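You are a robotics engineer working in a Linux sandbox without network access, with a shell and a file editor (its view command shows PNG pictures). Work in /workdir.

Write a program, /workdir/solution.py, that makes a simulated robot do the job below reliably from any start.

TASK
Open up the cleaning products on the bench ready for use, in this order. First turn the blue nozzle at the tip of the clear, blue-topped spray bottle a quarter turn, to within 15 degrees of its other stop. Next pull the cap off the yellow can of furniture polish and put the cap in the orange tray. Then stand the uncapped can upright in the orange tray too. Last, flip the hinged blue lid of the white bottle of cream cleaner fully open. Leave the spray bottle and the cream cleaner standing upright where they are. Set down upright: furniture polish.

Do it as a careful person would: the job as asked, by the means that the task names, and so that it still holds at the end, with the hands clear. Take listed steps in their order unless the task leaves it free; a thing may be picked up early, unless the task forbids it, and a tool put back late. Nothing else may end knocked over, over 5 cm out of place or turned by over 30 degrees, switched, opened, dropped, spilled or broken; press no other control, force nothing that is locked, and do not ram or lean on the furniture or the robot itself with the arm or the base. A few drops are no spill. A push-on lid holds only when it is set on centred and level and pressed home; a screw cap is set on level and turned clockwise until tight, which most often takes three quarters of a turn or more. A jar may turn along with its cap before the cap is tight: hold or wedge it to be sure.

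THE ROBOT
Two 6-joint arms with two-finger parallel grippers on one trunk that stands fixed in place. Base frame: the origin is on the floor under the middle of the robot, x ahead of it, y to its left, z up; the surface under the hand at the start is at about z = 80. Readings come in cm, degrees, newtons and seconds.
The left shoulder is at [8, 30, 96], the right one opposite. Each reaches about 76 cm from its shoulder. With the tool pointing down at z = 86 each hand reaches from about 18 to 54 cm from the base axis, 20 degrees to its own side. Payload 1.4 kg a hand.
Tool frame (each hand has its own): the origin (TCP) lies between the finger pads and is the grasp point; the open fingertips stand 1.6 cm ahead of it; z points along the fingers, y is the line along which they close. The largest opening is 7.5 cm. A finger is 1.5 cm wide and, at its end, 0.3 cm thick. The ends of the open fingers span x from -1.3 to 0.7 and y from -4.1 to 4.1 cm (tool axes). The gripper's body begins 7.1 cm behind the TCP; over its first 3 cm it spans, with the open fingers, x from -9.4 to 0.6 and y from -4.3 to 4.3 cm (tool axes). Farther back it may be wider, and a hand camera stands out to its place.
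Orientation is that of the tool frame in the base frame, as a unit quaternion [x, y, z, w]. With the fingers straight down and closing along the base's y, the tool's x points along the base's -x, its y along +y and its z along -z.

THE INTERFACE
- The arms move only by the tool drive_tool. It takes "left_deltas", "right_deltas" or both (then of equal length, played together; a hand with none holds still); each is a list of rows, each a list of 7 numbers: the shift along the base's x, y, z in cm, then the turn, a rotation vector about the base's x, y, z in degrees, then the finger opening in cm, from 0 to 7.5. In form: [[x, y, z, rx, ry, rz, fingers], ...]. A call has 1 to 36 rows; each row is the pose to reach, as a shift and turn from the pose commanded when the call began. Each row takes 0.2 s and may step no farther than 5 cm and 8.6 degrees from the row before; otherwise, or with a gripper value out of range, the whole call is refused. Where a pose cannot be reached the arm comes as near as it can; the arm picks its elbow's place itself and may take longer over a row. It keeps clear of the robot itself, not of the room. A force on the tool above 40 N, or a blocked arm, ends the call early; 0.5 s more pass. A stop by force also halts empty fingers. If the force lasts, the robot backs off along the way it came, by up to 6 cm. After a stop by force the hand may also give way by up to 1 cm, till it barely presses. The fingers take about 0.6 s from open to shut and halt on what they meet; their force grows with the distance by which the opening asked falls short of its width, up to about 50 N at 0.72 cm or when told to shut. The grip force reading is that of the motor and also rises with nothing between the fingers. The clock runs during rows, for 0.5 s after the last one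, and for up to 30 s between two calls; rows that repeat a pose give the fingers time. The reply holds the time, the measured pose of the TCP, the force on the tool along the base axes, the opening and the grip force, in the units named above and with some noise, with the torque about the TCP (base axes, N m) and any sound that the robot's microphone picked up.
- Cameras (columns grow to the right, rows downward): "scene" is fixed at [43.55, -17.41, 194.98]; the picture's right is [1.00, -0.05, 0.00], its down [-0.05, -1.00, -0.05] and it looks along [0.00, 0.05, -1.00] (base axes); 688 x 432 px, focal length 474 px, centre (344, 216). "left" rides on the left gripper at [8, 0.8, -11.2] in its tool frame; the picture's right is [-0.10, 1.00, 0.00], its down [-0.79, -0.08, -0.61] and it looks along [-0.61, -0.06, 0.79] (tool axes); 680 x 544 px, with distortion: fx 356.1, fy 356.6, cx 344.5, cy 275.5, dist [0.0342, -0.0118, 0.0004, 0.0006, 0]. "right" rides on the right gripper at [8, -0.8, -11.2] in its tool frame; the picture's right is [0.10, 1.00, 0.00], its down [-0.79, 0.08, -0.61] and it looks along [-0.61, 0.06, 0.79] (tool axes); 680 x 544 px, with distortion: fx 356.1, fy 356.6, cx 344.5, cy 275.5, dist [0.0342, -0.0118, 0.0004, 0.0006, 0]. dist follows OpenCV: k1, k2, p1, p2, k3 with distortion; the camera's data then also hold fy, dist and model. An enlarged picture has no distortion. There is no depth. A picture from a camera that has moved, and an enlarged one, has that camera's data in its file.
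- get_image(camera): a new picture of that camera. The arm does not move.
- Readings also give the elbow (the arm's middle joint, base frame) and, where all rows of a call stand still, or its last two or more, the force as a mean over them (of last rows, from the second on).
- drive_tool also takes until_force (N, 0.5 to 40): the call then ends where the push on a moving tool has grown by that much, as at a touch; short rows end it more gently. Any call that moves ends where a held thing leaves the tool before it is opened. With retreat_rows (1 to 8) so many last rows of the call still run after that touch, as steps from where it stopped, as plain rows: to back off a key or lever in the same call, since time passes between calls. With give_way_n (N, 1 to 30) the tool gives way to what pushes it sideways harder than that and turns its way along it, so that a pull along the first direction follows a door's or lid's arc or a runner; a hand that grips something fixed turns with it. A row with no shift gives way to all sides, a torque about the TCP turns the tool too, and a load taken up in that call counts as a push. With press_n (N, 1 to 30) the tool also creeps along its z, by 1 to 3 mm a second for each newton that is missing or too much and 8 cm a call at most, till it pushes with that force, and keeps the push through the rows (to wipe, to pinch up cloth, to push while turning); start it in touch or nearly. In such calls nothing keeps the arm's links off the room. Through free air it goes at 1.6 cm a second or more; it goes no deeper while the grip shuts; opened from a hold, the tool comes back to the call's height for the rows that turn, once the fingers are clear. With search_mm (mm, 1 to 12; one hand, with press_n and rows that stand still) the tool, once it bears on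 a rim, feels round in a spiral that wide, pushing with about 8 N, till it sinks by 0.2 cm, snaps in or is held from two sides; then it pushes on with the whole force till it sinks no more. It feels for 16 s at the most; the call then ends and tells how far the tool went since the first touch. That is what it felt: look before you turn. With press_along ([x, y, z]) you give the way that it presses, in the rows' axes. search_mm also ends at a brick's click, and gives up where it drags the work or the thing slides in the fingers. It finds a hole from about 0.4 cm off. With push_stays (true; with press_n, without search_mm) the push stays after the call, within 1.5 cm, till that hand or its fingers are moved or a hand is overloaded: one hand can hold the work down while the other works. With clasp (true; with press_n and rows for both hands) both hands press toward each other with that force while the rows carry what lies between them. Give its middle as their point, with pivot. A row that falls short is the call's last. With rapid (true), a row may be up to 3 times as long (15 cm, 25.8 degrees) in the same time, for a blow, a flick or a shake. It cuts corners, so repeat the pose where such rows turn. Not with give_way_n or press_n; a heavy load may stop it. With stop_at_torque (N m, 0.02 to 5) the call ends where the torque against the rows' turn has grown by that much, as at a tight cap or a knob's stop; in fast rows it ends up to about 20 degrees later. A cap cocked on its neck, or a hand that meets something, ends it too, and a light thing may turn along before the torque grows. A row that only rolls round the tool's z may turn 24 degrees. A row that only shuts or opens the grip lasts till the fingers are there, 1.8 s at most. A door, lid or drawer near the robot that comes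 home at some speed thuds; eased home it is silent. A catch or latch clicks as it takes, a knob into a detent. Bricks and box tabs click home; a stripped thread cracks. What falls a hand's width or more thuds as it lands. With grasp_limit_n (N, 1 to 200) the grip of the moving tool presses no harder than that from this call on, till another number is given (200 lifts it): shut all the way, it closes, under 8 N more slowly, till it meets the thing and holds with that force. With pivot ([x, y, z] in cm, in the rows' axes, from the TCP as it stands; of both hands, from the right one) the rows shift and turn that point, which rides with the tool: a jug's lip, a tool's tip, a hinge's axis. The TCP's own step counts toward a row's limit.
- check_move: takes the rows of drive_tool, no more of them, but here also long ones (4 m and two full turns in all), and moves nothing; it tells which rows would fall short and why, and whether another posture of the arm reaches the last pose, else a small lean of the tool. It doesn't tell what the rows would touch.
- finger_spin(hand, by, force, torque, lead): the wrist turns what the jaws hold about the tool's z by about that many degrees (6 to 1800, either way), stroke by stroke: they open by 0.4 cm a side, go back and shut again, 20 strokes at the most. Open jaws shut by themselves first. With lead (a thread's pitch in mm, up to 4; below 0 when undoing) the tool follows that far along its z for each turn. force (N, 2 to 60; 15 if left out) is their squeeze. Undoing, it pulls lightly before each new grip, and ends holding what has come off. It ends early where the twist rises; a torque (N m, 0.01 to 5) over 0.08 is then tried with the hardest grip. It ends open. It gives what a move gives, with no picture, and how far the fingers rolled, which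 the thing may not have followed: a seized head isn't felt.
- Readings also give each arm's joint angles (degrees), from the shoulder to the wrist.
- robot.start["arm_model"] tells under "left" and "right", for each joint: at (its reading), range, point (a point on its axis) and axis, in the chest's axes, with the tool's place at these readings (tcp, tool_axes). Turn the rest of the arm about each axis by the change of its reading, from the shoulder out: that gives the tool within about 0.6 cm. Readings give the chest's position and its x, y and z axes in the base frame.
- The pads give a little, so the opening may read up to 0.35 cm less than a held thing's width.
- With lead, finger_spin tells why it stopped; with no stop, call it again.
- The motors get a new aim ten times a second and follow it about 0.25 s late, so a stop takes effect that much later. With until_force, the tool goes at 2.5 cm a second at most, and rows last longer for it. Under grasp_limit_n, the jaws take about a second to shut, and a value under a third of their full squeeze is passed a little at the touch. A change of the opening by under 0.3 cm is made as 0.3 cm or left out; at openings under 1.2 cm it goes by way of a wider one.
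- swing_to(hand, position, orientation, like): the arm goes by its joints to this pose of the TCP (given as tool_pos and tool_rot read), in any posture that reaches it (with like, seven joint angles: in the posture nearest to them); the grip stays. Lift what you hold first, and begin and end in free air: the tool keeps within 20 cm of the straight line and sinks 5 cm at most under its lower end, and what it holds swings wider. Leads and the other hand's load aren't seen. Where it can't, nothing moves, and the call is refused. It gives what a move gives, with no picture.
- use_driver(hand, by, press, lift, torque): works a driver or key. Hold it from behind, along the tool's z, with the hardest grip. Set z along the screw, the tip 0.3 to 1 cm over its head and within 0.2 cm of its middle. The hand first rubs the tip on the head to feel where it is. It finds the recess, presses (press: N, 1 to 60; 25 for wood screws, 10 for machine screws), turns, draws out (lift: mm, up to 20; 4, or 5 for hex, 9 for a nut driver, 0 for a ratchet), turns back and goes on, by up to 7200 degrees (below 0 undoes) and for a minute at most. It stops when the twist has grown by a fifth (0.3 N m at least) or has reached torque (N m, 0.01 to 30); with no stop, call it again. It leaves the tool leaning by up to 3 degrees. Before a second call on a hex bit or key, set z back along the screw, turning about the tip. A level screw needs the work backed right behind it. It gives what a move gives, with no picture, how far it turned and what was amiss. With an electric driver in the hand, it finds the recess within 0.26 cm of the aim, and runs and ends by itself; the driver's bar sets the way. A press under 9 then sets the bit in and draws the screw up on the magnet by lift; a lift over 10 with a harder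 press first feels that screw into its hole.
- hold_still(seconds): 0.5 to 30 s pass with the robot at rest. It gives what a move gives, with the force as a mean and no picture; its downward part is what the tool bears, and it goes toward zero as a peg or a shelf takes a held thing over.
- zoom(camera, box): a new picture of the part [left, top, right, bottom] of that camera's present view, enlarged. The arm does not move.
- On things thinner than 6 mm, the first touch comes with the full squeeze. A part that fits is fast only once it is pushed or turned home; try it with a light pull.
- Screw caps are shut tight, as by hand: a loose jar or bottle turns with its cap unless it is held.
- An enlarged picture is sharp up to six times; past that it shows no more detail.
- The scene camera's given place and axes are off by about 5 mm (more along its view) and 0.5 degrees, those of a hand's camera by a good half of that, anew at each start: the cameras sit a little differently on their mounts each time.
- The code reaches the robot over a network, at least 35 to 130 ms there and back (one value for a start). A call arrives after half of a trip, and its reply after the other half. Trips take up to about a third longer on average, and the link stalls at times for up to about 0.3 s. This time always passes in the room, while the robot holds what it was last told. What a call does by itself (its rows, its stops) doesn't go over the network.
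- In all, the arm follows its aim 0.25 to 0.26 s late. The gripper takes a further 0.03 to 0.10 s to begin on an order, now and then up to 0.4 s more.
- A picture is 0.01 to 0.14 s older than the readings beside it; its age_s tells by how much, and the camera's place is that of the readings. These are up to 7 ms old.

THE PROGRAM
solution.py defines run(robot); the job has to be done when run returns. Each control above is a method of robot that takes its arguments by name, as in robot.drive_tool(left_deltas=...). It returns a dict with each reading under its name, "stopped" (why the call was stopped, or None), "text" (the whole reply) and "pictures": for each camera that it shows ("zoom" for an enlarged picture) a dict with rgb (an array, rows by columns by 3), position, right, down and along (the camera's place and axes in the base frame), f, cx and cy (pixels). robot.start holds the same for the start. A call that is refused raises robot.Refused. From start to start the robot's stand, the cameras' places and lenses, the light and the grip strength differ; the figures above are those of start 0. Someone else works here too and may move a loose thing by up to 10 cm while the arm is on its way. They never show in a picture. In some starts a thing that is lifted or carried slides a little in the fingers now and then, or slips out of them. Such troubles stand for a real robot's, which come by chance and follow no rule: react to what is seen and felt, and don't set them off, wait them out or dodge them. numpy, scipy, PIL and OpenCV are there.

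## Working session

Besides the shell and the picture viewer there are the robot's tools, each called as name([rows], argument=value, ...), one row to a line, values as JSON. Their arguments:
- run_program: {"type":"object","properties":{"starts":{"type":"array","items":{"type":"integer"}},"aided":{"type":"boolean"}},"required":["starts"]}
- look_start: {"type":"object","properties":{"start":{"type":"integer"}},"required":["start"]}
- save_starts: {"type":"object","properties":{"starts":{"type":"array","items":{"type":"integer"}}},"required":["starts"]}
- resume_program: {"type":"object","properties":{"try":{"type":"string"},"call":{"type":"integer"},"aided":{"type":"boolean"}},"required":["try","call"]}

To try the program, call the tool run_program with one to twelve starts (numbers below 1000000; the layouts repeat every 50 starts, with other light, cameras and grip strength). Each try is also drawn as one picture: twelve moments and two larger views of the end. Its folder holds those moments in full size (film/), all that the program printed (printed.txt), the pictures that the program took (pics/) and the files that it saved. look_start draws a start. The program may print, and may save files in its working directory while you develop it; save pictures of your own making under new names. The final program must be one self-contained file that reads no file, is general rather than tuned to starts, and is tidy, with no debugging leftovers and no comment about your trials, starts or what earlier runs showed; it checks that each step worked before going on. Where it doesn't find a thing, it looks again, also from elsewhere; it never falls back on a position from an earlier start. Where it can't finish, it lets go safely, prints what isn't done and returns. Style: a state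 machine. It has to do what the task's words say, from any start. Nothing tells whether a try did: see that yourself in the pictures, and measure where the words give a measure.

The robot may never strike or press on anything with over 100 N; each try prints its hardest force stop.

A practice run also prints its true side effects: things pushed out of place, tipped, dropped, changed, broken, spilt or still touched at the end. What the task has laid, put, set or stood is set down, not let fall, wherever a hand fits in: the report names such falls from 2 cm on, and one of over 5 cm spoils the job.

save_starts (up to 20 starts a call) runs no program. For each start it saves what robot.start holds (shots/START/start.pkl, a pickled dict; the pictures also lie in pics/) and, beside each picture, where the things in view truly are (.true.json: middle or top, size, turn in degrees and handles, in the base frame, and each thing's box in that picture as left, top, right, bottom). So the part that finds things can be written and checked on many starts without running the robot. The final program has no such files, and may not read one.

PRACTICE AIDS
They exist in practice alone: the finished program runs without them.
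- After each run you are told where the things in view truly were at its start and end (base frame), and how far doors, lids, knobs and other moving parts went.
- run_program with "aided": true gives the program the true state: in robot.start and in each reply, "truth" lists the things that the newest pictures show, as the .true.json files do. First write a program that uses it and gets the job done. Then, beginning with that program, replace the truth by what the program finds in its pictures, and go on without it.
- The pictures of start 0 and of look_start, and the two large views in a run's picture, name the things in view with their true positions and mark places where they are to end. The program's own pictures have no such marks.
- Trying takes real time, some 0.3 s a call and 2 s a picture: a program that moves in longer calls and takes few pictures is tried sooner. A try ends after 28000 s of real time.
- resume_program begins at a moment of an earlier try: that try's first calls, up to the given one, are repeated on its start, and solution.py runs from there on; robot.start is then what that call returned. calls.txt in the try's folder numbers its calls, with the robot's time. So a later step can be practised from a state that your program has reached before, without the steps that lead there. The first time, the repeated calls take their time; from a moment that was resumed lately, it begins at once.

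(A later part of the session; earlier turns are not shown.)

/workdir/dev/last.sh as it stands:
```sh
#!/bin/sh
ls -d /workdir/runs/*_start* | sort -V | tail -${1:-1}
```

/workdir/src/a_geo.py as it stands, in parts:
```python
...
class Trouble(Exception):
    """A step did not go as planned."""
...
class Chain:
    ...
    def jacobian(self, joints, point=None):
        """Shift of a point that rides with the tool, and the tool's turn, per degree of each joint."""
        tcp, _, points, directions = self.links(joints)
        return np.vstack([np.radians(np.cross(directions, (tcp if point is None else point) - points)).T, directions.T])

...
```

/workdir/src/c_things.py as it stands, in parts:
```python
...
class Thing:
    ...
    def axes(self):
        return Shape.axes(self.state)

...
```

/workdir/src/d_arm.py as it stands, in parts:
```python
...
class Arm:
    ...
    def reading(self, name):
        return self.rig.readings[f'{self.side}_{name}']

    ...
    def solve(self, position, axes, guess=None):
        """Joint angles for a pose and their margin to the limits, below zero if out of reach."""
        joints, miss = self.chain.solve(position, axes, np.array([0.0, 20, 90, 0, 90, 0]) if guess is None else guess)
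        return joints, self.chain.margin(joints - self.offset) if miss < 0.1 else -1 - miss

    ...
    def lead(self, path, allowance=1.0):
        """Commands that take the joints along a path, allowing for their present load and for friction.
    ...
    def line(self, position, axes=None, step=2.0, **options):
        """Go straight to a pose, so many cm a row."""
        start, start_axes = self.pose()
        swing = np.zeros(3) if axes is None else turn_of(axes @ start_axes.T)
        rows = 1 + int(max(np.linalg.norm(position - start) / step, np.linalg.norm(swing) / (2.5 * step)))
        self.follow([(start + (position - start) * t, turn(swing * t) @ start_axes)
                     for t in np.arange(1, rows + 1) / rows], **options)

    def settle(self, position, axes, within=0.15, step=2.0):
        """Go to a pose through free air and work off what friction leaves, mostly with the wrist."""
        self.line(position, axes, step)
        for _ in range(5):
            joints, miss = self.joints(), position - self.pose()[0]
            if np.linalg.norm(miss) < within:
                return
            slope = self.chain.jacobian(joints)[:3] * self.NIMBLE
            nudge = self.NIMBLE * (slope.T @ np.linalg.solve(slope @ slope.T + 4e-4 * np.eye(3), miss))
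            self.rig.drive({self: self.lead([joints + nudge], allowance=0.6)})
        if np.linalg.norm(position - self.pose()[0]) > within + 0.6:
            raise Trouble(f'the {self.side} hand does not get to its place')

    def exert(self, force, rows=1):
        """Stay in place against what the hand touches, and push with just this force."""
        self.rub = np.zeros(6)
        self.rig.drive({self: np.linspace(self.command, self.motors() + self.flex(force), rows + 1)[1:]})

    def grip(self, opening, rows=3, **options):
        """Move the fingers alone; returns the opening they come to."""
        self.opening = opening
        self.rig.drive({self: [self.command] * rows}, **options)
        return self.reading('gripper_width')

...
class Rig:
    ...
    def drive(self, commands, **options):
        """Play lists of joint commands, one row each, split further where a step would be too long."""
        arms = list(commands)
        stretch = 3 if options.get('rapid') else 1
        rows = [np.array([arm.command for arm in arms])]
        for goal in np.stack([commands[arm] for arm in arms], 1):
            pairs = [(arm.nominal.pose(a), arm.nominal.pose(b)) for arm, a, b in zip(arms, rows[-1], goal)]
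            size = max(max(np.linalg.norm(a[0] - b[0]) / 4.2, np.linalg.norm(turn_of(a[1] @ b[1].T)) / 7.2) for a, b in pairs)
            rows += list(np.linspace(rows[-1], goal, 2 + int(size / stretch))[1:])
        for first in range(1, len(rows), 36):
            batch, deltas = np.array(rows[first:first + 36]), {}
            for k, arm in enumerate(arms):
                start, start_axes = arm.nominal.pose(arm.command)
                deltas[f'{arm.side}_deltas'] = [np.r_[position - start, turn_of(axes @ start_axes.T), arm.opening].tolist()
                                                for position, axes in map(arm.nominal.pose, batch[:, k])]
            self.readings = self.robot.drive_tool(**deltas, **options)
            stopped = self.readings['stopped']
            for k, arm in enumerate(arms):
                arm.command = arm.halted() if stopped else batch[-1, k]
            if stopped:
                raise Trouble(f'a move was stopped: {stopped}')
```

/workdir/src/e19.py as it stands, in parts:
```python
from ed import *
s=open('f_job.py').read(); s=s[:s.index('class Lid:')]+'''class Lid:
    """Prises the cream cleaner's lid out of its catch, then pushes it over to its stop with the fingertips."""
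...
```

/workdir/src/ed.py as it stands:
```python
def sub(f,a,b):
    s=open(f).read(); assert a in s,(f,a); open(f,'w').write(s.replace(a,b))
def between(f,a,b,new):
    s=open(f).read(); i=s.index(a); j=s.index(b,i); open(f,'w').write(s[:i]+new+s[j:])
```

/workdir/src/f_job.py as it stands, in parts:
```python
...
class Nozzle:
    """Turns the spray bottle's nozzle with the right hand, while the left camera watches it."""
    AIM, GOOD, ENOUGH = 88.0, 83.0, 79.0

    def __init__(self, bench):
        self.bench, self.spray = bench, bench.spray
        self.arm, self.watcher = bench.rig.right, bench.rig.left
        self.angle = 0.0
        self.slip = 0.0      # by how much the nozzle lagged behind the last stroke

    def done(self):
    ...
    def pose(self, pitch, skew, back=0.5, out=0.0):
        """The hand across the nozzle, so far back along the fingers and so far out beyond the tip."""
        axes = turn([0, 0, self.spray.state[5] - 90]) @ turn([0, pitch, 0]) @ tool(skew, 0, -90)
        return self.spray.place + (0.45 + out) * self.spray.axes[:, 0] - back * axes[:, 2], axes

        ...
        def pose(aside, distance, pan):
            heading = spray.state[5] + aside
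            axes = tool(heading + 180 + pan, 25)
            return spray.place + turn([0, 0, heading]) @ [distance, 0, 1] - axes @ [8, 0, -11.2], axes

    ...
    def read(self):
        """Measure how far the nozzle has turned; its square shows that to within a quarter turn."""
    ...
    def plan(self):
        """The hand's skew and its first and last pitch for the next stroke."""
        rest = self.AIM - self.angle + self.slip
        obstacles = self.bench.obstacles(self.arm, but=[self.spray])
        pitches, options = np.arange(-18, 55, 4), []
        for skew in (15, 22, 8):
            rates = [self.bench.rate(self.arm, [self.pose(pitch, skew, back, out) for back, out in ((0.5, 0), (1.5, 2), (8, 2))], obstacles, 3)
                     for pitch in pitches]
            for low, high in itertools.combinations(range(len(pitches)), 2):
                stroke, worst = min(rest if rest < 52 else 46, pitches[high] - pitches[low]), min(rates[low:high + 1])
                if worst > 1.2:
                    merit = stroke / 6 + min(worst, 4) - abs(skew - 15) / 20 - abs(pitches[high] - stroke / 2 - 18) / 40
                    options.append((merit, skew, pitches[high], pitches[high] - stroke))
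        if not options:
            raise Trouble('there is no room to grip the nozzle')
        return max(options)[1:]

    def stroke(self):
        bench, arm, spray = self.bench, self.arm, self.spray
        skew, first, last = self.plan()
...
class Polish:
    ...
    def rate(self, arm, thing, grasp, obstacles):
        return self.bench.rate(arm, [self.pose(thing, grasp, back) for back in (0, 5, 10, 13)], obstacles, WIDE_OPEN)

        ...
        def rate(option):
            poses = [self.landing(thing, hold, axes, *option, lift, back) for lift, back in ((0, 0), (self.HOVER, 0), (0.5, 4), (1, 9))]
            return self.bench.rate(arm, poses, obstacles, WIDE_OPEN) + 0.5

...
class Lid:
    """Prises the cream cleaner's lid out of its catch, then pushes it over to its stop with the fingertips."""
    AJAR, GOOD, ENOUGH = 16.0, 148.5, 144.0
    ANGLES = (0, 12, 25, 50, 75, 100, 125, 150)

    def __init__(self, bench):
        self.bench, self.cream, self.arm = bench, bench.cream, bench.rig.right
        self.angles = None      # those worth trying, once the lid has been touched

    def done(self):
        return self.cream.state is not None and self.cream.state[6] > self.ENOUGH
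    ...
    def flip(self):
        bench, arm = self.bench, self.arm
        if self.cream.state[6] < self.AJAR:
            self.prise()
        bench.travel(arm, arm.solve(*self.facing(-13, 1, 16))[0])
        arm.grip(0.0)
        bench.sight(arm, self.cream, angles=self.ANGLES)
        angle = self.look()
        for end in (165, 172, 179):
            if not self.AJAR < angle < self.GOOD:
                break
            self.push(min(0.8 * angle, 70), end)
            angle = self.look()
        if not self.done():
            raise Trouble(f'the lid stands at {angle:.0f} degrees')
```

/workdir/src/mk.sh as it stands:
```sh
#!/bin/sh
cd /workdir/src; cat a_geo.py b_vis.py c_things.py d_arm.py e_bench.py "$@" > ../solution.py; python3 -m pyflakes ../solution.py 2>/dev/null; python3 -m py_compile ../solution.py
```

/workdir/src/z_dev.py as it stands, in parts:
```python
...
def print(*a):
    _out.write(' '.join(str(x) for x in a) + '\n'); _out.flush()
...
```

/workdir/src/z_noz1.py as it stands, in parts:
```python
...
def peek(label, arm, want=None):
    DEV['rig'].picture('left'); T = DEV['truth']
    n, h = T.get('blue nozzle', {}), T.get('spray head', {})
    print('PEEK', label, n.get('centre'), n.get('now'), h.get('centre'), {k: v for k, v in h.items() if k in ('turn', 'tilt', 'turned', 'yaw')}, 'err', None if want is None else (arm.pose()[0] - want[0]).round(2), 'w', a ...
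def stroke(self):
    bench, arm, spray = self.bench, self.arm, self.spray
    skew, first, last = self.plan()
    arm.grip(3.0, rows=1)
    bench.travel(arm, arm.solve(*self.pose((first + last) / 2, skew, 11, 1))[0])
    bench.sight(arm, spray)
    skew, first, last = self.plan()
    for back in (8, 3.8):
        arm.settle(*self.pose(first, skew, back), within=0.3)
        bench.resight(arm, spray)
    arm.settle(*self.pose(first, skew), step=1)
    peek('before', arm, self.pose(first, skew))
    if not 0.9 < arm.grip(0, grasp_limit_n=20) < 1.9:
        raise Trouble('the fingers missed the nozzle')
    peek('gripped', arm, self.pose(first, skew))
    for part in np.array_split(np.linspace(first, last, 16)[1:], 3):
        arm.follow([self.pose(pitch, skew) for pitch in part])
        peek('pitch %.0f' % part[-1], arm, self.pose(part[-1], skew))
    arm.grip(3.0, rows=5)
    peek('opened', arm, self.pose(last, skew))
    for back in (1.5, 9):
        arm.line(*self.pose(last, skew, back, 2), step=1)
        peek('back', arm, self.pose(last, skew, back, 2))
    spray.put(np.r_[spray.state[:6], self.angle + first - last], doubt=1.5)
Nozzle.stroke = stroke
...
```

```bash
cd /workdir; for d in $(dev/last.sh 3); do echo == $d; grep -h "PEEK\|  read\|Could" $d/out.txt | cut -c1-170; done
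```

```text
== /workdir/runs/055_start700
  read 0.1(0.0)
PEEK before [60.0, -9.6, 106.4] 0.0 [60.0, -14.8, 94.1] {'yaw': -90.0, 'tilt': 0} err [-0.01  0.1  -0.05] w 3.01
PEEK gripped [60.1, -9.6, 106.4] 0.0 [60.0, -14.7, 94.1] {'yaw': -91.0, 'tilt': 0} err [-0.02  0.11 -0.05] w 1.47
PEEK pitch 38 [60.5, -9.5, 106.4] 12.3 [60.2, -14.7, 94.2] {'yaw': -91.0, 'tilt': 1} err [0.34 0.21 0.04] w 1.47
PEEK pitch 26 [60.2, -9.6, 106.4] 23.7 [60.0, -14.7, 94.1] {'yaw': -91.0, 'tilt': 0} err [-0.05  0.12  0.01] w 1.47
PEEK pitch 14 [60.1, -9.7, 106.4] 36.1 [60.0, -14.8, 94.1] {'yaw': -91.0, 'tilt': 0} err [-0.07 -0.09  0.03] w 1.47
PEEK opened [60.1, -9.6, 106.4] 36.1 [60.0, -14.7, 94.1] {'yaw': -91.0, 'tilt': 0} err [-0.08 -0.13  0.03] w 2.97
PEEK back [60.1, -9.6, 106.4] 36.1 [60.0, -14.7, 94.1] {'yaw': -91.0, 'tilt': 0} err [0.08 0.03 0.33] w 2.97
PEEK back [60.1, -9.6, 106.4] 36.1 [60.0, -14.7, 94.1] {'yaw': -91.0, 'tilt': 0} err [ 0.    0.05 -0.41] w 2.97
  read 36.2(36.1)
PEEK before [60.1, -9.6, 106.4] 36.1 [60.0, -14.7, 94.1] {'yaw': -91.0, 'tilt': 0} err [0.07 0.09 0.  ] w 2.97
PEEK gripped [60.4, -9.5, 106.4] 36.0 [60.1, -14.6, 94.1] {'yaw': -93.0, 'tilt': 0} err [0.03 0.15 0.09] w 1.25
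PEEK pitch 38 [60.5, -9.5, 106.4] 48.6 [60.1, -14.6, 94.1] {'yaw': -94.0, 'tilt': 0} err [0.07 0.2  0.14] w 1.25
PEEK pitch 26 [60.6, -9.4, 106.4] 60.3 [60.1, -14.6, 94.1] {'yaw': -95.0, 'tilt': 0} err [0.21 0.09 0.09] w 1.25
PEEK pitch 14 [60.4, -9.6, 106.5] 72.2 [60.0, -14.7, 94.1] {'yaw': -94.0, 'tilt': 1} err [-0.13 -0.03  0.1 ] w 1.25
PEEK opened [60.5, -9.4, 106.4] 72.3 [60.1, -14.6, 94.1] {'yaw': -94.0, 'tilt': 0} err [-0.15 -0.07  0.03] w 3.04
PEEK back [60.5, -9.4, 106.4] 72.3 [60.1, -14.6, 94.1] {'yaw': -94.0, 'tilt': 0} err [-0.03 -0.09 -1.08] w 3.04
PEEK back [60.5, -9.4, 106.4] 72.3 [60.1, -14.6, 94.1] {'yaw': -94.0, 'tilt': 0} err [-0.02  0.05  0.25] w 3.04
  read 73.1(72.3)
PEEK before [60.5, -9.4, 106.4] 72.3 [60.1, -14.6, 94.1] {'yaw': -94.0, 'tilt': 0} err [-0.04  0.01  0.02] w 3.04
PEEK gripped [60.8, -9.5, 106.5] 71.3 [60.2, -14.5, 94.1] {'yaw': -96.0, 'tilt': 0} err [0.02 0.12 0.  ] w 1.34
PEEK pitch 29 [61.0, -9.5, 106.5] 76.9 [60.3, -14.5, 94.2] {'yaw': -96.0, 'tilt': 1} err [0.16 0.18 0.08] w 1.33
PEEK pitch 24 [60.9, -9.6, 106.5] 81.2 [60.2, -14.6, 94.2] {'yaw': -96.0, 'tilt': 1} err [-0.03  0.17  0.07] w 1.32
PEEK pitch 19 [60.9, -9.7, 106.5] 86.1 [60.3, -14.6, 94.2] {'yaw': -96.0, 'tilt': 1} err [ 0.07 -0.06  0.13] w 1.32
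PEEK opened [60.7, -9.3, 106.4] 86.1 [60.2, -14.4, 94.1] {'yaw': -96.0, 'tilt': 0} err [ 0.03 -0.15 -0.12] w 3.02
PEEK back [60.7, -9.3, 106.4] 86.1 [60.2, -14.4, 94.1] {'yaw': -96.0, 'tilt': 0} err [-0.16 -0.38  0.  ] w 3.02
PEEK back [60.7, -9.3, 106.4] 86.1 [60.2, -14.4, 94.1] {'yaw': -96.0, 'tilt': 0} err [ 0.3   0.14 -0.17] w 3.02
  read 86.4(86.1)
== /workdir/runs/055_start701
  read 0.5(0.0)
PEEK before [65.0, -9.6, 106.4] 0.0 [65.0, -14.8, 94.1] {'yaw': -90.0, 'tilt': 0} err [ 0.05 -0.07 -0.07] w 3.05
PEEK gripped [65.5, -9.6, 106.4] 0.3 [65.2, -14.7, 94.1] {'yaw': -92.0, 'tilt': 0} err [0.28 0.04 0.09] w 1.57
PEEK pitch 33 [65.5, -9.5, 106.4] 9.2 [65.2, -14.6, 94.1] {'yaw': -92.0, 'tilt': 0} err [0.17 0.12 0.15] w 1.57
PEEK pitch 23 [65.4, -9.5, 106.4] 17.9 [65.1, -14.7, 94.1] {'yaw': -92.0, 'tilt': 0} err [0.08 0.01 0.13] w 1.54
PEEK pitch 14 [65.3, -9.5, 106.4] 27.6 [65.1, -14.7, 94.1] {'yaw': -93.0, 'tilt': 0} err [-0.04 -0.01  0.12] w 1.54
PEEK opened [65.3, -9.5, 106.4] 27.6 [65.1, -14.7, 94.1] {'yaw': -93.0, 'tilt': 0} err [-0.02 -0.07  0.15] w 2.94
PEEK back [65.3, -9.5, 106.4] 27.6 [65.1, -14.7, 94.1] {'yaw': -93.0, 'tilt': 0} err [-0.05 -0.2  -0.62] w 2.94
PEEK back [65.3, -9.5, 106.4] 27.6 [65.1, -14.6, 94.1] {'yaw': -93.0, 'tilt': 0} err [-0.1   0.11 -0.36] w 2.94
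  read 26.9(27.6)
PEEK before [65.3, -9.5, 106.4] 27.6 [65.1, -14.6, 94.1] {'yaw': -93.0, 'tilt': 0} err [-0.02  0.09  0.08] w 2.94
PEEK gripped [65.4, -9.4, 106.4] 27.4 [65.1, -14.6, 94.1] {'yaw': -94.0, 'tilt': 0} err [0.06 0.23 0.08] w 1.38
PEEK pitch 33 [65.7, -9.5, 106.4] 37.3 [65.2, -14.6, 94.1] {'yaw': -94.0, 'tilt': 1} err [0.23 0.14 0.18] w 1.38
PEEK pitch 23 [65.5, -9.5, 106.4] 46.2 [65.1, -14.6, 94.1] {'yaw': -94.0, 'tilt': 0} err [0.07 0.03 0.21] w 1.38
PEEK pitch 14 [65.7, -9.5, 106.4] 56.5 [65.2, -14.6, 94.1] {'yaw': -95.0, 'tilt': 0} err [0.15 0.04 0.21] w 1.38
PEEK opened [65.6, -9.4, 106.4] 56.5 [65.1, -14.5, 94.1] {'yaw': -95.0, 'tilt': 0} err [ 0.2  -0.03  0.19] w 2.97
PEEK back [65.0, -8.5, 106.3] 56.5 [64.8, -14.0, 94.2] {'yaw': -95.0, 'tilt': 2} err [-0.05 -0.1  -0.84] w 2.97
PEEK back [65.5, -9.4, 106.4] 56.5 [65.2, -14.5, 94.1] {'yaw': -94.0, 'tilt': 0} err [-0.09 -0.04 -0.29] w 2.97
  read 56.0(56.5)
PEEK before [65.5, -9.4, 106.4] 56.5 [65.2, -14.5, 94.1] {'yaw': -94.0, 'tilt': 0} err [ 0.06 -0.06 -0.03] w 2.97
PEEK gripped [65.3, -9.3, 106.4] 50.3 [65.1, -14.4, 94.1] {'yaw': -93.0, 'tilt': 0} err [ 0.13  0.08 -0.29] w 1.24
PEEK pitch 33 [65.1, -9.3, 106.4] 58.8 [65.0, -14.4, 94.1] {'yaw': -93.0, 'tilt': 1} err [-0.04  0.01 -0.11] w 1.24
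PEEK pitch 23 [65.2, -9.3, 106.4] 68.3 [65.0, -14.4, 94.1] {'yaw': -93.0, 'tilt': 0} err [ 0.03 -0.11 -0.01] w 1.24
PEEK pitch 14 [65.3, -9.3, 106.4] 77.9 [65.1, -14.4, 94.1] {'yaw': -93.0, 'tilt': 0} err [0.06 0.02 0.05] w 1.24
PEEK opened [65.3, -9.3, 106.4] 77.9 [65.1, -14.4, 94.1] {'yaw': -93.0, 'tilt': 0} err [0.05 0.03 0.02] w 3.05
PEEK back [65.3, -9.3, 106.4] 77.9 [65.1, -14.4, 94.1] {'yaw': -93.0, 'tilt': 0} err [-0.06  0.03 -0.53] w 3.05
PEEK back [65.3, -9.3, 106.4] 77.9 [65.1, -14.4, 94.1] {'yaw': -93.0, 'tilt': 0} err [-0.02  0.01  0.37] w 3.05
  read 79.7(77.9)
PEEK before [65.3, -9.3, 106.4] 77.9 [65.1, -14.4, 94.1] {'yaw': -93.0, 'tilt': 0} err [ 0.05  0.02 -0.07] w 3.05
PEEK gripped [65.6, -9.1, 106.4] 77.3 [65.2, -14.3, 94.1] {'yaw': -94.0, 'tilt': 0} err [ 0.33  0.16 -0.04] w 1.4
PEEK pitch 30 [65.5, -9.3, 106.4] 80.9 [65.1, -14.3, 94.1] {'yaw': -95.0, 'tilt': 0} err [0.1  0.23 0.07] w 1.4
PEEK pitch 26 [65.4, -9.4, 106.5] 84.9 [65.1, -14.4, 94.1] {'yaw': -94.0, 'tilt': 1} err [0.01 0.07 0.11] w 1.4
PEEK pitch 21 [65.3, -9.4, 106.5] 88.9 [65.0, -14.4, 94.1] {'yaw': -94.0, 'tilt': 1} err [-0.05  0.07  0.14] w 1.4
PEEK opened [65.5, -9.2, 106.4] 88.9 [65.1, -14.3, 94.1] {'yaw': -94.0, 'tilt': 0} err [-0.02  0.05  0.12] w 3.0
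PEEK back [65.5, -9.2, 106.4] 88.9 [65.1, -14.3, 94.1] {'yaw': -94.0, 'tilt': 0} err [-0.19 -0.36 -0.49] w 3.0
PEEK back [65.2, -9.1, 106.4] 88.9 [65.0, -14.2, 94.1] {'yaw': -92.0, 'tilt': 0} err [ 0.09  0.01 -0.38] w 3.0
  read 89.9(88.9)
== /workdir/runs/055_start1631
  read 0.5(0.0)
PEEK before [65.0, 0.4, 106.4] 0.0 [65.0, -4.8, 94.1] {'yaw': -90.0, 'tilt': 0} err [ 0.06  0.03 -0.03] w 3.03
PEEK gripped [65.0, 0.4, 106.4] -0.0 [65.0, -4.8, 94.1] {'yaw': -90.0, 'tilt': 0} err [ 0.1   0.02 -0.07] w 1.5
PEEK pitch 23 [65.1, 0.4, 106.4] 10.7 [65.0, -4.8, 94.1] {'yaw': -90.0, 'tilt': 0} err [-0.05  0.12  0.06] w 1.5
PEEK pitch 13 [65.2, 0.3, 106.4] 21.6 [65.1, -4.8, 94.1] {'yaw': -90.0, 'tilt': 1} err [0.04 0.05 0.09] w 1.5
PEEK pitch 2 [65.1, 0.3, 106.4] 31.6 [65.1, -4.8, 94.1] {'yaw': -90.0, 'tilt': 0} err [-0.14 -0.05  0.07] w 1.5
PEEK opened [65.0, 0.4, 106.4] 31.6 [65.0, -4.8, 94.1] {'yaw': -90.0, 'tilt': 0} err [-0.11 -0.01  0.23] w 2.99
PEEK back [65.0, 0.4, 106.4] 31.6 [65.0, -4.8, 94.1] {'yaw': -90.0, 'tilt': 0} err [ 0.15 -0.41 -0.67] w 2.99
PEEK back [65.0, 0.4, 106.4] 31.9 [65.0, -4.8, 94.1] {'yaw': -90.0, 'tilt': 0} err [ 0.02  0.12 -0.5 ] w 2.99
  read 31.9(31.9)
PEEK before [65.0, 0.4, 106.4] 31.9 [65.0, -4.8, 94.1] {'yaw': -90.0, 'tilt': 0} err [-0.03 -0.04  0.07] w 2.99
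PEEK gripped [65.1, 0.4, 106.4] 32.4 [65.0, -4.7, 94.1] {'yaw': -90.0, 'tilt': 0} err [ 0.05 -0.02  0.1 ] w 1.5
PEEK pitch 22 [65.3, 0.5, 106.4] 45.8 [65.1, -4.6, 94.1] {'yaw': -92.0, 'tilt': 0} err [0.03 0.07 0.09] w 1.5
PEEK pitch 10 [65.2, 0.5, 106.4] 57.1 [65.2, -4.7, 94.1] {'yaw': -89.0, 'tilt': 1} err [-0.04 -0.01  0.09] w 1.5
PEEK pitch -2 [65.1, 0.5, 106.4] 69.3 [65.2, -4.7, 94.1] {'yaw': -89.0, 'tilt': 0} err [-0.25 -0.09  0.09] w 1.5
PEEK opened [65.0, 0.4, 106.4] 69.4 [65.1, -4.8, 94.1] {'yaw': -89.0, 'tilt': 0} err [-0.25 -0.08  0.57] w 2.99
PEEK back [65.0, 0.4, 106.4] 69.4 [65.1, -4.8, 94.1] {'yaw': -89.0, 'tilt': 0} err [ 0.03 -0.15 -0.95] w 2.99
PEEK back [65.0, 0.4, 106.4] 69.4 [65.1, -4.7, 94.1] {'yaw': -88.0, 'tilt': 0} err [ 0.15  0.2  -0.8 ] w 2.99
  read 70.1(69.4)
PEEK before [65.0, 0.4, 106.4] 69.4 [65.1, -4.7, 94.1] {'yaw': -88.0, 'tilt': 0} err [ 0.11 -0.07  0.05] w 2.99
PEEK gripped [65.0, 0.4, 106.4] 68.9 [65.1, -4.7, 94.1] {'yaw': -89.0, 'tilt': 0} err [ 0.12 -0.13  0.03] w 1.39
PEEK pitch 28 [65.2, 0.6, 106.4] 69.1 [65.2, -4.6, 94.1] {'yaw': -89.0, 'tilt': 1} err [0.16 0.27 0.07] w 1.33
PEEK pitch 22 [65.1, 0.4, 106.4] 73.4 [65.2, -4.7, 94.1] {'yaw': -89.0, 'tilt': 0} err [-0.01  0.09  0.07] w 1.33
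PEEK pitch 16 [65.1, 0.5, 106.4] 79.4 [65.2, -4.7, 94.1] {'yaw': -89.0, 'tilt': 0} err [-0.03  0.09  0.06] w 1.33
PEEK opened [65.0, 0.4, 106.4] 79.5 [65.1, -4.7, 94.1] {'yaw': -89.0, 'tilt': 0} err [-0.02 -0.   -0.16] w 3.03
PEEK back [65.0, 0.4, 106.4] 79.5 [65.1, -4.7, 94.1] {'yaw': -89.0, 'tilt': 0} err [-0.09 -0.29 -0.45] w 3.03
PEEK back [65.0, 0.4, 106.4] 79.5 [65.1, -4.7, 94.1] {'yaw': -89.0, 'tilt': 0} err [ 0.03 -0.03 -0.23] w 3.03
  read 82.1(79.5)
PEEK before [65.0, 0.4, 106.4] 79.5 [65.1, -4.7, 94.1] {'yaw': -89.0, 'tilt': 0} err [0.07 0.06 0.02] w 3.03
PEEK gripped [65.0, 0.5, 106.4] 78.9 [65.1, -4.7, 94.1] {'yaw': -89.0, 'tilt': 0} err [ 0.19  0.11 -0.02] w 1.43
PEEK pitch 26 [65.0, 0.4, 106.4] 79.1 [65.1, -4.7, 94.1] {'yaw': -89.0, 'tilt': 0} err [0.04 0.17 0.05] w 1.39
PEEK pitch 22 [65.0, 0.4, 106.4] 79.1 [65.1, -4.7, 94.1] {'yaw': -88.0, 'tilt': 0} err [0.01 0.03 0.03] w 1.36
PEEK pitch 18 [64.9, 0.4, 106.4] 78.8 [65.1, -4.7, 94.1] {'yaw': -88.0, 'tilt': 0} err [-0.04 -0.    0.02] w 1.33
PEEK opened [64.9, 0.4, 106.4] 78.8 [65.1, -4.7, 94.1] {'yaw': -88.0, 'tilt': 0} err [-0.08 -0.03 -0.08] w 3.03
PEEK back [64.9, 0.4, 106.4] 78.8 [65.1, -4.7, 94.1] {'yaw': -88.0, 'tilt': 0} err [-0.1  -0.42  0.  ] w 3.03
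PEEK back [64.9, 0.4, 106.4] 78.8 [65.1, -4.7, 94.1] {'yaw': -88.0, 'tilt': 0} err [ 0.26  0.17 -0.71] w 3.03
  read 80.2(78.8)
PEEK before [64.9, 0.4, 106.4] 78.8 [65.1, -4.7, 94.1] {'yaw': -88.0, 'tilt': 0} err [ 0.06  0.02 -0.01] w 3.03
PEEK gripped [64.9, 0.4, 106.4] 78.6 [65.1, -4.7, 94.1] {'yaw': -88.0, 'tilt': 0} err [ 0.11 -0.02  0.03] w 1.43
PEEK pitch 25 [64.9, 0.5, 106.4] 70.8 [65.1, -4.7, 94.1] {'yaw': -87.0, 'tilt': 0} err [0.11 0.16 0.08] w 1.33
PEEK pitch 19 [64.8, 0.4, 106.4] 73.1 [65.1, -4.7, 94.1] {'yaw': -86.0, 'tilt': 0} err [-0.01  0.15  0.07] w 1.29
PEEK pitch 14 [64.8, 0.4, 106.4] 78.0 [65.1, -4.7, 94.1] {'yaw': -86.0, 'tilt': 0} err [-0.02  0.12  0.1 ] w 1.29
PEEK opened [64.7, 0.4, 106.4] 78.1 [65.1, -4.7, 94.1] {'yaw': -86.0, 'tilt': 0} err [ 0.01  0.05 -0.05] w 2.99
PEEK back [64.7, 0.4, 106.4] 78.1 [65.1, -4.7, 94.1] {'yaw': -86.0, 'tilt': 0} err [-0.09 -0.34 -0.64] w 2.99
PEEK back [64.6, 0.5, 106.4] 78.1 [65.1, -4.7, 94.1] {'yaw': -85.0, 'tilt': 0} err [ 0.13 -0.17 -0.16] w 2.99
  read 79.5(78.1)
```

```bash
cd /workdir/src; cat > e21.py <<'E'
exec(open('ed.py').read())
between('d_arm.py', "    def settle(", "    def exert(", '''    def nudge(self, shift, rows=1):
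        """Shift the hand a little, mostly with the wrist, whose friction does least to throw it off."""
        joints = self.joints()
        slope = self.chain.jacobian(joints)[:3] * self.NIMBLE
        change = self.NIMBLE * (slope.T @ np.linalg.solve(slope @ slope.T + 4e-4 * np.eye(3), shift))
        self.rig.drive({self: self.lead(np.linspace(joints, joints + change, rows + 1)[1:], allowance=0.6)})

    def settle(self, position, axes, within=0.15, step=2.0):
        """Go to a pose through free air and work off what friction leaves."""
        self.line(position, axes, step)
        for _ in range(5):
            miss = position - self.pose()[0]
            if np.linalg.norm(miss) < within:
                return
            self.nudge(miss)
        if np.linalg.norm(position - self.pose()[0]) > within + 0.6:
            raise Trouble(f'the {self.side} hand does not get to its place')

''')
sub('d_arm.py', "        stretch = 3 if options.get('rapid') else 1\n", "")
sub('d_arm.py', "2 + int(size / stretch)", "2 + int(size)")
sub('f_job.py', """        for back in (1.5, 9):
            arm.line(*self.pose(last, skew, back, 2), step=1)
""", """        aside, axes = self.pose(last, skew, 0.5, 2.2)
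        arm.nudge(np.cross(axes[:, 2], np.cross(aside - arm.pose()[0], axes[:, 2])), rows=3)
        arm.line(*self.pose(last, skew, 9, 2.2), step=1)
""")
sub('f_job.py', "arm.grip(0, grasp_limit_n=20) < 1.9", "arm.grip(0, grasp_limit_n=40) < 1.9")
sub('z_noz1.py', """    for back in (1.5, 9):
        arm.line(*self.pose(last, skew, back, 2), step=1)
        peek('back', arm, self.pose(last, skew, back, 2))
""", """    aside, axes = self.pose(last, skew, 0.5, 2.2)
    arm.nudge(np.cross(axes[:, 2], np.cross(aside - arm.pose()[0], axes[:, 2])), rows=3)
    peek('aside', arm, self.pose(last, skew, 0.5, 2.2))
    arm.line(*self.pose(last, skew, 9, 2.2), step=1)
    peek('back', arm, self.pose(last, skew, 9, 2.2))
""")
sub('z_noz1.py', "grasp_limit_n=20", "grasp_limit_n=40")
between('z_noz1.py', "    print('PEEK'", "def stroke", """    print('PEEK', label, n.get('centre'), n.get('now'), h.get('yaw'), h.get('tilt'), None if want is None else (arm.pose()[0] - want[0]).round(1), arm.reading('gripper_width'))
""")
sub('z_noz1.py', "        peek('pitch %.0f' % part[-1], arm, self.pose(part[-1], skew))\n", "    peek('pitch %.0f-%.0f' % (first, last), arm, self.pose(part[-1], skew))\n")
sub('z_noz1.py', "    peek('before', arm, self.pose(first, skew))\n", "")
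sub('z_noz1.py', "    peek('opened', arm, self.pose(last, skew))\n", "")
E
python3 e21.py; ./mk.sh f_job.py g_main.py z_dev.py z_noz1.py
```

```text
(no output)
```

run_program(starts=[701,1631,727,734], aided=true)

```text
start 701: the program ran to its end; ended at 127 s after 113 calls; force stops 0; side effects: none; picture: runs/056_start701/film.png
truly, at the start (base frame, cm): blue nozzle middle [65.0, -9.6, 106.4], turned to 0.0 degrees (shut 0.0, open 90.0); furniture polish can middle [52.0, 1.0, 89.7], turned -90.0 degrees; tray top [58.0, 20.0, 80.4], turned 0.0 degrees; cream cleaner flip lid middle [62.0, -39.0, 101.0], turned to -0.0 degrees (shut 0.0, open 150.0); plastic tray middle [58.0, 20.0, 82.6], turned 0.0 degrees; cream cleaner middle [62.0, -39.0, 90.3], turned -90.0 degrees; checked cloth middle [63.4, 21.0, 80.7], its own corners [[69.6, 27.7, 80.9], [69.2, 28.0, 81.0], [69.4, 26.2, 81.3], [68.9, 26.1, 81.3]], 26% lying open; blue-topped spray bottle middle [65.0, -15.0, 90.7], turned -90.0 degrees; lid middle [52.0, 1.0, 99.0], turned -90.0 degrees; spray head middle [65.0, -14.8, 94.1], turned -90.0 degrees; blue trigger middle [65.0, -9.5, 102.8], turned to -0.0 degrees (shut 0.0, open 30.0); top drawer middle [69.0, 37.0, 68.6], slid to 0.0 (shut 0.0, open 47.5); second drawer middle [69.0, 37.0, 56.4], slid to 0.0 (shut 0.0, open 47.5)
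truly, at the end (base frame, cm): blue nozzle middle [65.1, -9.5, 106.4], turned to 86.6 degrees (shut 0.0, open 90.0); furniture polish can middle [52.0, 1.0, 89.7], turned -90.0 degrees; tray top [58.0, 20.0, 80.4], turned 0.0 degrees; cream cleaner flip lid middle [62.0, -39.0, 101.0], turned to -0.0 degrees (shut 0.0, open 150.0); cream cleaner middle [62.0, -39.0, 90.3], turned -90.0 degrees; spray head middle [65.1, -14.6, 94.1], turned -91.0 degrees
truly, parts that move: blue nozzle turns from 0 (shut) to 90 (open) degrees: 0 at the start, 0 to 86.6 on the way, 86.6 at the end; cream cleaner flip lid turns from 0 (shut) to 150 (open) degrees: -0 at the start, -0 to -0 on the way, -0 at the end; blue trigger turns from 0 (shut) to 30 (open) degrees: -0 at the start, -0 to -0 on the way, -0 at the end; top drawer slides from 0 (shut) to 475 (open) mm: 0 at the start, 0 to 0 on the way, 0 at the end; second drawer slides from 0 (shut) to 475 (open) mm: 0 at the start, 0 to 0 on the way, 0 at the end

start 1631: the program ran to its end; ended at 147 s after 144 calls; force stops 0; side effects: none; picture: runs/056_start1631/film.png
truly, at the start (base frame, cm): blue nozzle middle [65.0, 0.4, 106.4], turned to 0.0 degrees (shut 0.0, open 90.0); furniture polish can middle [52.0, 11.0, 89.7], turned -90.0 degrees; tray top [58.0, 30.0, 80.4], turned 0.0 degrees; cream cleaner flip lid middle [62.0, -29.0, 101.0], turned to -0.0 degrees (shut 0.0, open 150.0); plastic tray middle [58.0, 30.0, 82.6], turned 0.0 degrees; cream cleaner middle [62.0, -29.0, 90.3], turned -90.0 degrees; lid middle [52.0, 11.0, 99.0], turned -90.0 degrees; checked cloth middle [63.4, 31.0, 80.7], its own corners [[69.6, 37.7, 80.9], [69.2, 38.0, 81.0], [69.4, 36.2, 81.3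], [68.9, 36.1, 81.3]], 26% lying open; blue-topped spray bottle middle [65.0, -5.0, 90.7], turned -90.0 degrees; top drawer middle [69.0, 47.0, 68.6], slid to 0.0 (shut 0.0, open 47.5); spray head middle [65.0, -4.8, 94.1], turned -90.0 degrees; blue trigger middle [65.0, 0.5, 102.8], turned to -0.0 degrees (shut 0.0, open 30.0)
truly, at the end (base frame, cm): blue nozzle middle [64.4, 0.5, 106.4], turned to 90.0 degrees (shut 0.0, open 90.0); furniture polish can middle [52.0, 11.0, 89.7], turned -90.0 degrees; tray top [58.0, 30.0, 80.4], turned 0.0 degrees; cream cleaner flip lid middle [62.0, -29.0, 101.0], turned to -0.0 degrees (shut 0.0, open 150.0); cream cleaner middle [62.0, -29.0, 90.3], turned -90.0 degrees; plastic tray middle [58.0, 30.0, 82.6], turned 0.0 degrees
truly, parts that move: blue nozzle turns from 0 (shut) to 90 (open) degrees: 0 at the start, 0 to 90 on the way, 90 at the end; cream cleaner flip lid turns from 0 (shut) to 150 (open) degrees: -0 at the start, -0 to -0 on the way, -0 at the end; top drawer slides from 0 (shut) to 475 (open) mm: 0 at the start, 0 to 0 on the way, 0 at the end; blue trigger turns from 0 (shut) to 30 (open) degrees: -0 at the start, -0 to -0 on the way, -0 at the end

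start 727: the program ran to its end; ended at 124 s after 114 calls; force stops 0; side effects: none; picture: runs/056_start727/film.png
truly, at the start (base frame, cm): blue nozzle middle [65.0, 0.4, 106.4], turned to 0.0 degrees (shut 0.0, open 90.0); furniture polish can middle [52.0, 11.0, 89.7], turned -90.0 degrees; tray top [58.0, 30.0, 80.4], turned 0.0 degrees; cream cleaner flip lid middle [62.0, -29.0, 101.0], turned to -0.0 degrees (shut 0.0, open 150.0); plastic tray middle [58.0, 30.0, 82.6], turned 0.0 degrees; cream cleaner middle [62.0, -29.0, 90.3], turned -90.0 degrees; lid middle [52.0, 11.0, 99.0], turned -90.0 degrees; checked cloth middle [63.4, 31.0, 80.7], its own corners [[69.6, 37.7, 80.9], [69.2, 38.0, 81.0], [69.4, 36.2, 81.3], [68.9, 36.1, 81.3]], 26% lying open; blue-topped spray bottle middle [65.0, -5.0, 90.7], turned -90.0 degrees; spray head middle [65.0, -4.8, 94.1], turned -90.0 degrees; top drawer middle [69.0, 47.0, 68.6], slid to 0.0 (shut 0.0, open 47.5); blue trigger middle [65.0, 0.5, 102.8], turned to -0.0 degrees (shut 0.0, open 30.0)
truly, at the end (base frame, cm): blue nozzle middle [65.0, 0.5, 106.4], turned to 85.3 degrees (shut 0.0, open 90.0); furniture polish can middle [52.0, 11.0, 89.7], turned -90.0 degrees; tray top [58.0, 30.0, 80.4], turned 0.0 degrees; cream cleaner flip lid middle [62.0, -29.0, 101.0], turned to -0.0 degrees (shut 0.0, open 150.0); cream cleaner middle [62.0, -29.0, 90.3], turned -90.0 degrees; plastic tray middle [58.0, 30.0, 82.6], turned 0.0 degrees; lid middle [52.0, 11.0, 99.0], turned -90.0 degrees
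truly, parts that move: blue nozzle turns from 0 (shut) to 90 (open) degrees: 0 at the start, 0 to 85.3 on the way, 85.3 at the end; cream cleaner flip lid turns from 0 (shut) to 150 (open) degrees: -0 at the start, -0 to -0 on the way, -0 at the end; top drawer slides from 0 (shut) to 475 (open) mm: 0 at the start, 0 to 0 on the way, 0 at the end; blue trigger turns from 0 (shut) to 30 (open) degrees: -0 at the start, -0 to -0 on the way, -0 at the end

start 734: the program ran to its end; ended at 154 s after 158 calls; force stops 0; side effects: none; picture: runs/056_start734/film.png
truly, at the start (base frame, cm): blue nozzle middle [55.0, -4.6, 106.4], turned to 0.0 degrees (shut 0.0, open 90.0); furniture polish can middle [42.0, 6.0, 89.7], turned -90.0 degrees; tray top [48.0, 25.0, 80.4], turned 0.0 degrees; cream cleaner flip lid middle [52.0, -34.0, 101.0], turned to -0.0 degrees (shut 0.0, open 150.0); plastic tray middle [48.0, 25.0, 82.6], turned 0.0 degrees; cream cleaner middle [52.0, -34.0, 90.3], turned -90.0 degrees; checked cloth middle [53.4, 26.0, 80.7], its own corners [[59.6, 32.7, 80.9], [59.2, 33.0, 81.0], [59.4, 31.2, 81.3], [58.9, 31.1, 81.3]], 26% lying open; blue-topped spray bottle middle [55.0, -10.0, 90.7], turned -90.0 degrees; lid middle [42.0, 6.0, 99.0], turned -90.0 degrees; spray head middle [55.0, -9.8, 94.1], turned -90.0 degrees; blue trigger middle [55.0, -4.5, 102.8], turned to -0.0 degrees (shut 0.0, open 30.0); sponge middle [79.0, -26.0, 81.6]; nail brush middle [80.0, -39.0, 81.7], turned -20.0 degrees; measuring jug middle [82.5, 20.0, 87.2], turned 110.0 degrees
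truly, at the end (base frame, cm): blue nozzle middle [55.1, -4.6, 106.4], turned to 90.0 degrees (shut 0.0, open 90.0); furniture polish can middle [42.0, 6.0, 89.7], turned -90.0 degrees; tray top [48.0, 25.0, 80.4], turned 0.0 degrees; cream cleaner flip lid middle [52.0, -34.0, 101.0], turned to -0.0 degrees (shut 0.0, open 150.0); cream cleaner middle [52.0, -34.0, 90.3], turned -90.0 degrees; spray head middle [55.1, -9.8, 94.1], turned -90.0 degrees; plastic tray middle [48.0, 25.0, 82.6], turned 0.0 degrees; checked cloth middle [53.4, 26.0, 80.7], its own corners [[59.6, 32.7, 80.9], [59.2, 33.0, 81.0], [59.4, 31.2, 81.3], [58.9, 31.1, 81.3]], 26% lying open; blue-topped spray bottle middle [55.1, -10.0, 90.7], turned -90.0 degrees; blue trigger middle [55.1, -4.5, 102.8], turned to -0.0 degrees (shut 0.0, open 30.0)
truly, parts that move: blue nozzle turns from 0 (shut) to 90 (open) degrees: 0 at the start, 0 to 90 on the way, 90 at the end; cream cleaner flip lid turns from 0 (shut) to 150 (open) degrees: -0 at the start, -0 to -0 on the way, -0 at the end; blue trigger turns from 0 (shut) to 30 (open) degrees: -0 at the start, -0 to -0 on the way, -0 at the end
```

```bash
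cd /workdir; for d in $(dev/last.sh 4); do echo == $d; grep -h "PEEK\|  read\|Could" $d/out.txt | cut -c1-170; done
```

```text
== /workdir/runs/056_start701
  read 0.3(0.0)
PEEK gripped [65.0, -9.6, 106.4] -0.0 -90.0 0 [-0.   0.1 -0.2] 1.49
PEEK pitch 42-14 [65.0, -9.6, 106.4] 28.7 -90.0 0 [-0.2 -0.  -0.1] 1.49
PEEK aside [65.0, -9.6, 106.4] 28.7 -90.0 0 [-0.9 -0.5 -0.1] 3.0
PEEK back [65.0, -9.6, 106.4] 28.7 -90.0 0 [ 0.1 -0.   0.2] 3.0
  read 28.0(28.7)
PEEK gripped [65.2, -9.6, 106.4] 29.1 -90.0 0 [ 0.2  0.2 -0.1] 1.32
PEEK pitch 46-0 [65.3, -9.8, 106.5] 75.0 -90.0 1 [-0.  -0.1  0.1] 1.32
PEEK aside [65.1, -9.6, 106.4] 75.0 -90.0 0 [-0.7 -0.4 -0.4] 3.0
PEEK back [65.1, -9.6, 106.4] 75.0 -90.0 0 [ 0.1  0.1 -0.7] 3.0
  read 76.2(75.0)
PEEK gripped [65.1, -9.5, 106.4] 74.7 -91.0 0 [ 0.1  0.1 -0.1] 1.32
PEEK pitch 30-18 [65.2, -9.6, 106.4] 86.6 -91.0 0 [0.  0.1 0. ] 1.32
PEEK aside [65.1, -9.5, 106.4] 86.6 -91.0 0 [-0.4 -0.6 -0.1] 3.02
PEEK back [65.1, -9.5, 106.4] 86.6 -91.0 0 [-0.1 -0.  -0.2] 3.02
  read 88.0(86.6)
== /workdir/runs/056_start727
  read 0.3(0.0)
PEEK gripped [65.0, 0.4, 106.4] -0.0 -90.0 0 [0.1 0.  0. ] 1.4
PEEK pitch 30-14 [64.9, 0.4, 106.4] 12.9 -90.0 0 [-0.1 -0.   0.1] 1.4
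PEEK aside [64.9, 0.4, 106.4] 12.9 -90.0 0 [-0.8 -0.7 -0. ] 3.01
PEEK back [64.9, 0.4, 106.4] 12.9 -90.0 0 [ 0.1  0.1 -0.4] 3.01
  read 12.8(12.9)
PEEK gripped [65.1, 0.5, 106.4] 13.7 -90.0 0 [0.1 0.1 0.1] 1.46
PEEK pitch 34--2 [65.2, 0.3, 106.4] 48.8 -90.0 0 [-0.   0.   0.1] 1.46
PEEK aside [65.0, 0.4, 106.4] 48.9 -90.0 0 [-0.7 -0.7 -0.5] 3.04
PEEK back [65.0, 0.4, 106.4] 48.9 -90.0 0 [ 0.1  0.1 -0.7] 3.04
  read 49.0(48.9)
PEEK gripped [65.1, 0.4, 106.4] 50.3 -91.0 0 [0.2 0.1 0. ] 1.24
PEEK pitch 34--2 [64.9, 0.2, 106.5] 85.2 -91.0 1 [-0.1 -0.1  0.2] 1.24
PEEK aside [65.0, 0.5, 106.4] 85.3 -91.0 0 [-0.8 -0.6 -0.7] 2.95
PEEK back [65.0, 0.5, 106.4] 85.3 -91.0 0 [ 0.2  0.1 -0.5] 2.95
  read 86.2(85.3)
== /workdir/runs/056_start734
  read -0.0(0.0)
PEEK gripped [55.0, -4.6, 106.4] 0.0 -90.0 0 [0.1 0.1 0.1] 1.44
PEEK pitch 54-14 [55.1, -4.7, 106.4] 40.1 -91.0 0 [-0.1  0.1  0.1] 1.44
PEEK aside [55.1, -4.6, 106.4] 40.2 -91.0 0 [-0.9 -0.7 -0.4] 3.01
PEEK back [55.1, -4.6, 106.4] 40.2 -91.0 0 [ 0.3  0.2 -0.3] 3.01
  read 40.4(40.2)
PEEK gripped [55.2, -4.6, 106.4] 40.2 -91.0 0 [0.1 0.1 0.1] 1.26
PEEK pitch 54-14 [55.1, -4.6, 106.4] 79.8 -91.0 0 [-0.1 -0.   0.1] 1.26
PEEK aside [55.1, -4.6, 106.4] 79.8 -91.0 0 [-0.9 -0.5 -0.3] 3.04
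PEEK back [55.1, -4.6, 106.4] 79.8 -91.0 0 [ 0.1  0.1 -0.2] 3.04
  read 80.7(79.8)
PEEK gripped [55.2, -4.6, 106.4] 79.6 -91.0 0 [-0.  -0.   0.1] 1.36
PEEK pitch 30-23 [55.3, -4.6, 106.4] 82.3 -90.0 0 [0.  0.1 0.1] 1.33
PEEK aside [55.1, -4.6, 106.4] 82.3 -90.0 0 [-0.6 -0.6 -0.1] 3.04
PEEK back [55.1, -4.6, 106.4] 82.3 -90.0 0 [-0.1  0.1 -0.4] 3.04
  read 82.5(82.3)
PEEK gripped [55.2, -4.6, 106.4] 81.8 -91.0 0 [ 0. -0. -0.] 1.4
PEEK pitch 30-19 [55.1, -4.6, 106.4] 90.0 -90.0 0 [-0.  -0.   0.1] 1.36
PEEK aside [55.1, -4.6, 106.4] 90.0 -90.0 0 [-0.6 -0.7 -0.2] 2.97
PEEK back [55.1, -4.6, 106.4] 90.0 -90.0 0 [ 0.1  0.1 -0.2] 2.97
  read 89.7(90.0)
== /workdir/runs/056_start1631
  read 0.5(0.0)
PEEK gripped [65.0, 0.5, 106.4] -0.0 -89.0 0 [ 0.1  0.1 -0.1] 1.5
PEEK pitch 34-2 [64.8, 0.4, 106.4] 24.2 -86.0 0 [-0.2 -0.2  0. ] 1.46
PEEK aside [64.6, 0.3, 106.4] 24.2 -86.0 0 [-0.9 -0.8 -0.1] 2.96
PEEK back [64.6, 0.3, 106.4] 24.2 -86.0 0 [ 0.2  0.1 -0.6] 2.96
  read 24.0(24.2)
PEEK gripped [64.5, 0.4, 106.4] 25.2 -85.0 0 [ 0.2  0.2 -0. ] 1.43
PEEK pitch 38--8 [64.3, 0.4, 106.4] 71.0 -85.0 0 [-0.2 -0.1  0.2] 1.43
PEEK aside [64.4, 0.5, 106.4] 71.0 -85.0 0 [-0.8 -0.6 -0.6] 3.03
PEEK back [64.4, 0.5, 106.4] 71.0 -85.0 0 [ 0.2  0.1 -0.8] 3.03
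  read 71.5(71.0)
PEEK gripped [64.3, 0.5, 106.4] 63.1 -84.0 0 [ 0.  -0.1  0.1] 1.33
PEEK pitch 34-18 [64.5, 0.5, 106.4] 76.1 -84.0 0 [-0.   0.   0.1] 1.29
PEEK aside [64.4, 0.5, 106.4] 76.1 -84.0 0 [-0.5 -0.6 -0.3] 2.99
PEEK back [64.4, 0.5, 106.4] 76.1 -84.0 0 [ 0.   0.1 -0.5] 2.99
  read 77.1(76.1)
PEEK gripped [64.5, 0.5, 106.4] 76.2 -84.0 0 [0.1 0.  0.1] 1.39
PEEK pitch 34-15 [64.7, 0.5, 106.5] 90.0 -84.0 1 [0.  0.  0.1] 1.36
PEEK aside [64.4, 0.5, 106.4] 90.0 -84.0 0 [-0.5 -0.5 -0.3] 2.96
PEEK back [64.4, 0.5, 106.4] 90.0 -84.0 0 [ 0.1 -0.  -0.5] 2.96
  read 89.9(90.0)
```

```bash
cd /workdir/src; cat > e22.py <<'E'
exec(open('ed.py').read())
between('f_job.py', '''        """The hand's skew and its first and last pitch''', "        if not options:", '''        """The hand's skew and its first and last pitch for the next stroke.

        Jaws that meet the nozzle ahead of its flats may slip as far as those, so after a slip they grip nearer to them.
        """
        obstacles = self.bench.obstacles(self.arm, but=[self.spray])
        pitches, options = np.arange(-18, 55, 4), []
        for skew in (15, 22, 8):
            rates = [self.bench.rate(self.arm, [self.pose(pitch, skew, *offset) for offset in ((0.5, 0), (1.5, 2), (8, 2))],
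                                     obstacles, 3) for pitch in pitches]
            for low, high in itertools.combinations(range(len(pitches)), 2):
                first, worst = pitches[high], min(rates[low:high + 1])
                ahead = max(0, (self.angle + first + 45) % 90 - 45)
                rest = self.AIM - self.angle if self.angle > self.AIM - 52 else 46
                stroke = min(rest + min(self.slip, ahead), first - pitches[low])
                merit = min(stroke, rest + 2) / 6 + min(worst, 4) - self.slip * ahead / 50
                if worst > 1.2:
                    options.append((merit - abs(skew - 15) / 20 - abs(first - stroke / 2 - 18) / 40, skew, first, first - stroke))
''')
sub('f_job.py', "AIM, GOOD, ENOUGH = 88.0, 83.0, 79.0", "AIM, GOOD, ENOUGH = 89.0, 84.0, 80.5")
for f in ('f_job.py', 'z_noz1.py'):
    sub(f, "self.pose(last, skew, 0.5, 2.2)\n", "self.pose(last, skew, 0.5, 2.6)\n")
    sub(f, "arm.line(*self.pose(last, skew, 9, 2.2)", "arm.line(*self.pose(last, skew, 9, 2)")
sub('z_noz1.py', "    peek('back', arm, self.pose(last, skew, 9, 2.2))\n", "")
sub('z_noz1.py', "    peek('gripped', arm, self.pose(first, skew))\n", "")
sub('f_job.py', "AJAR, GOOD, ENOUGH = 16.0, 148.5, 144.0", "AJAR, GOOD, ENOUGH = 16.0, 149.7, 145.0")
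sub('f_job.py', "for end in (165, 172, 179):", "for end in (167, 173, 179):")
E
python3 e22.py; ./mk.sh f_job.py g_main.py z_dev.py z_noz1.py
```

```text
(no output)
```

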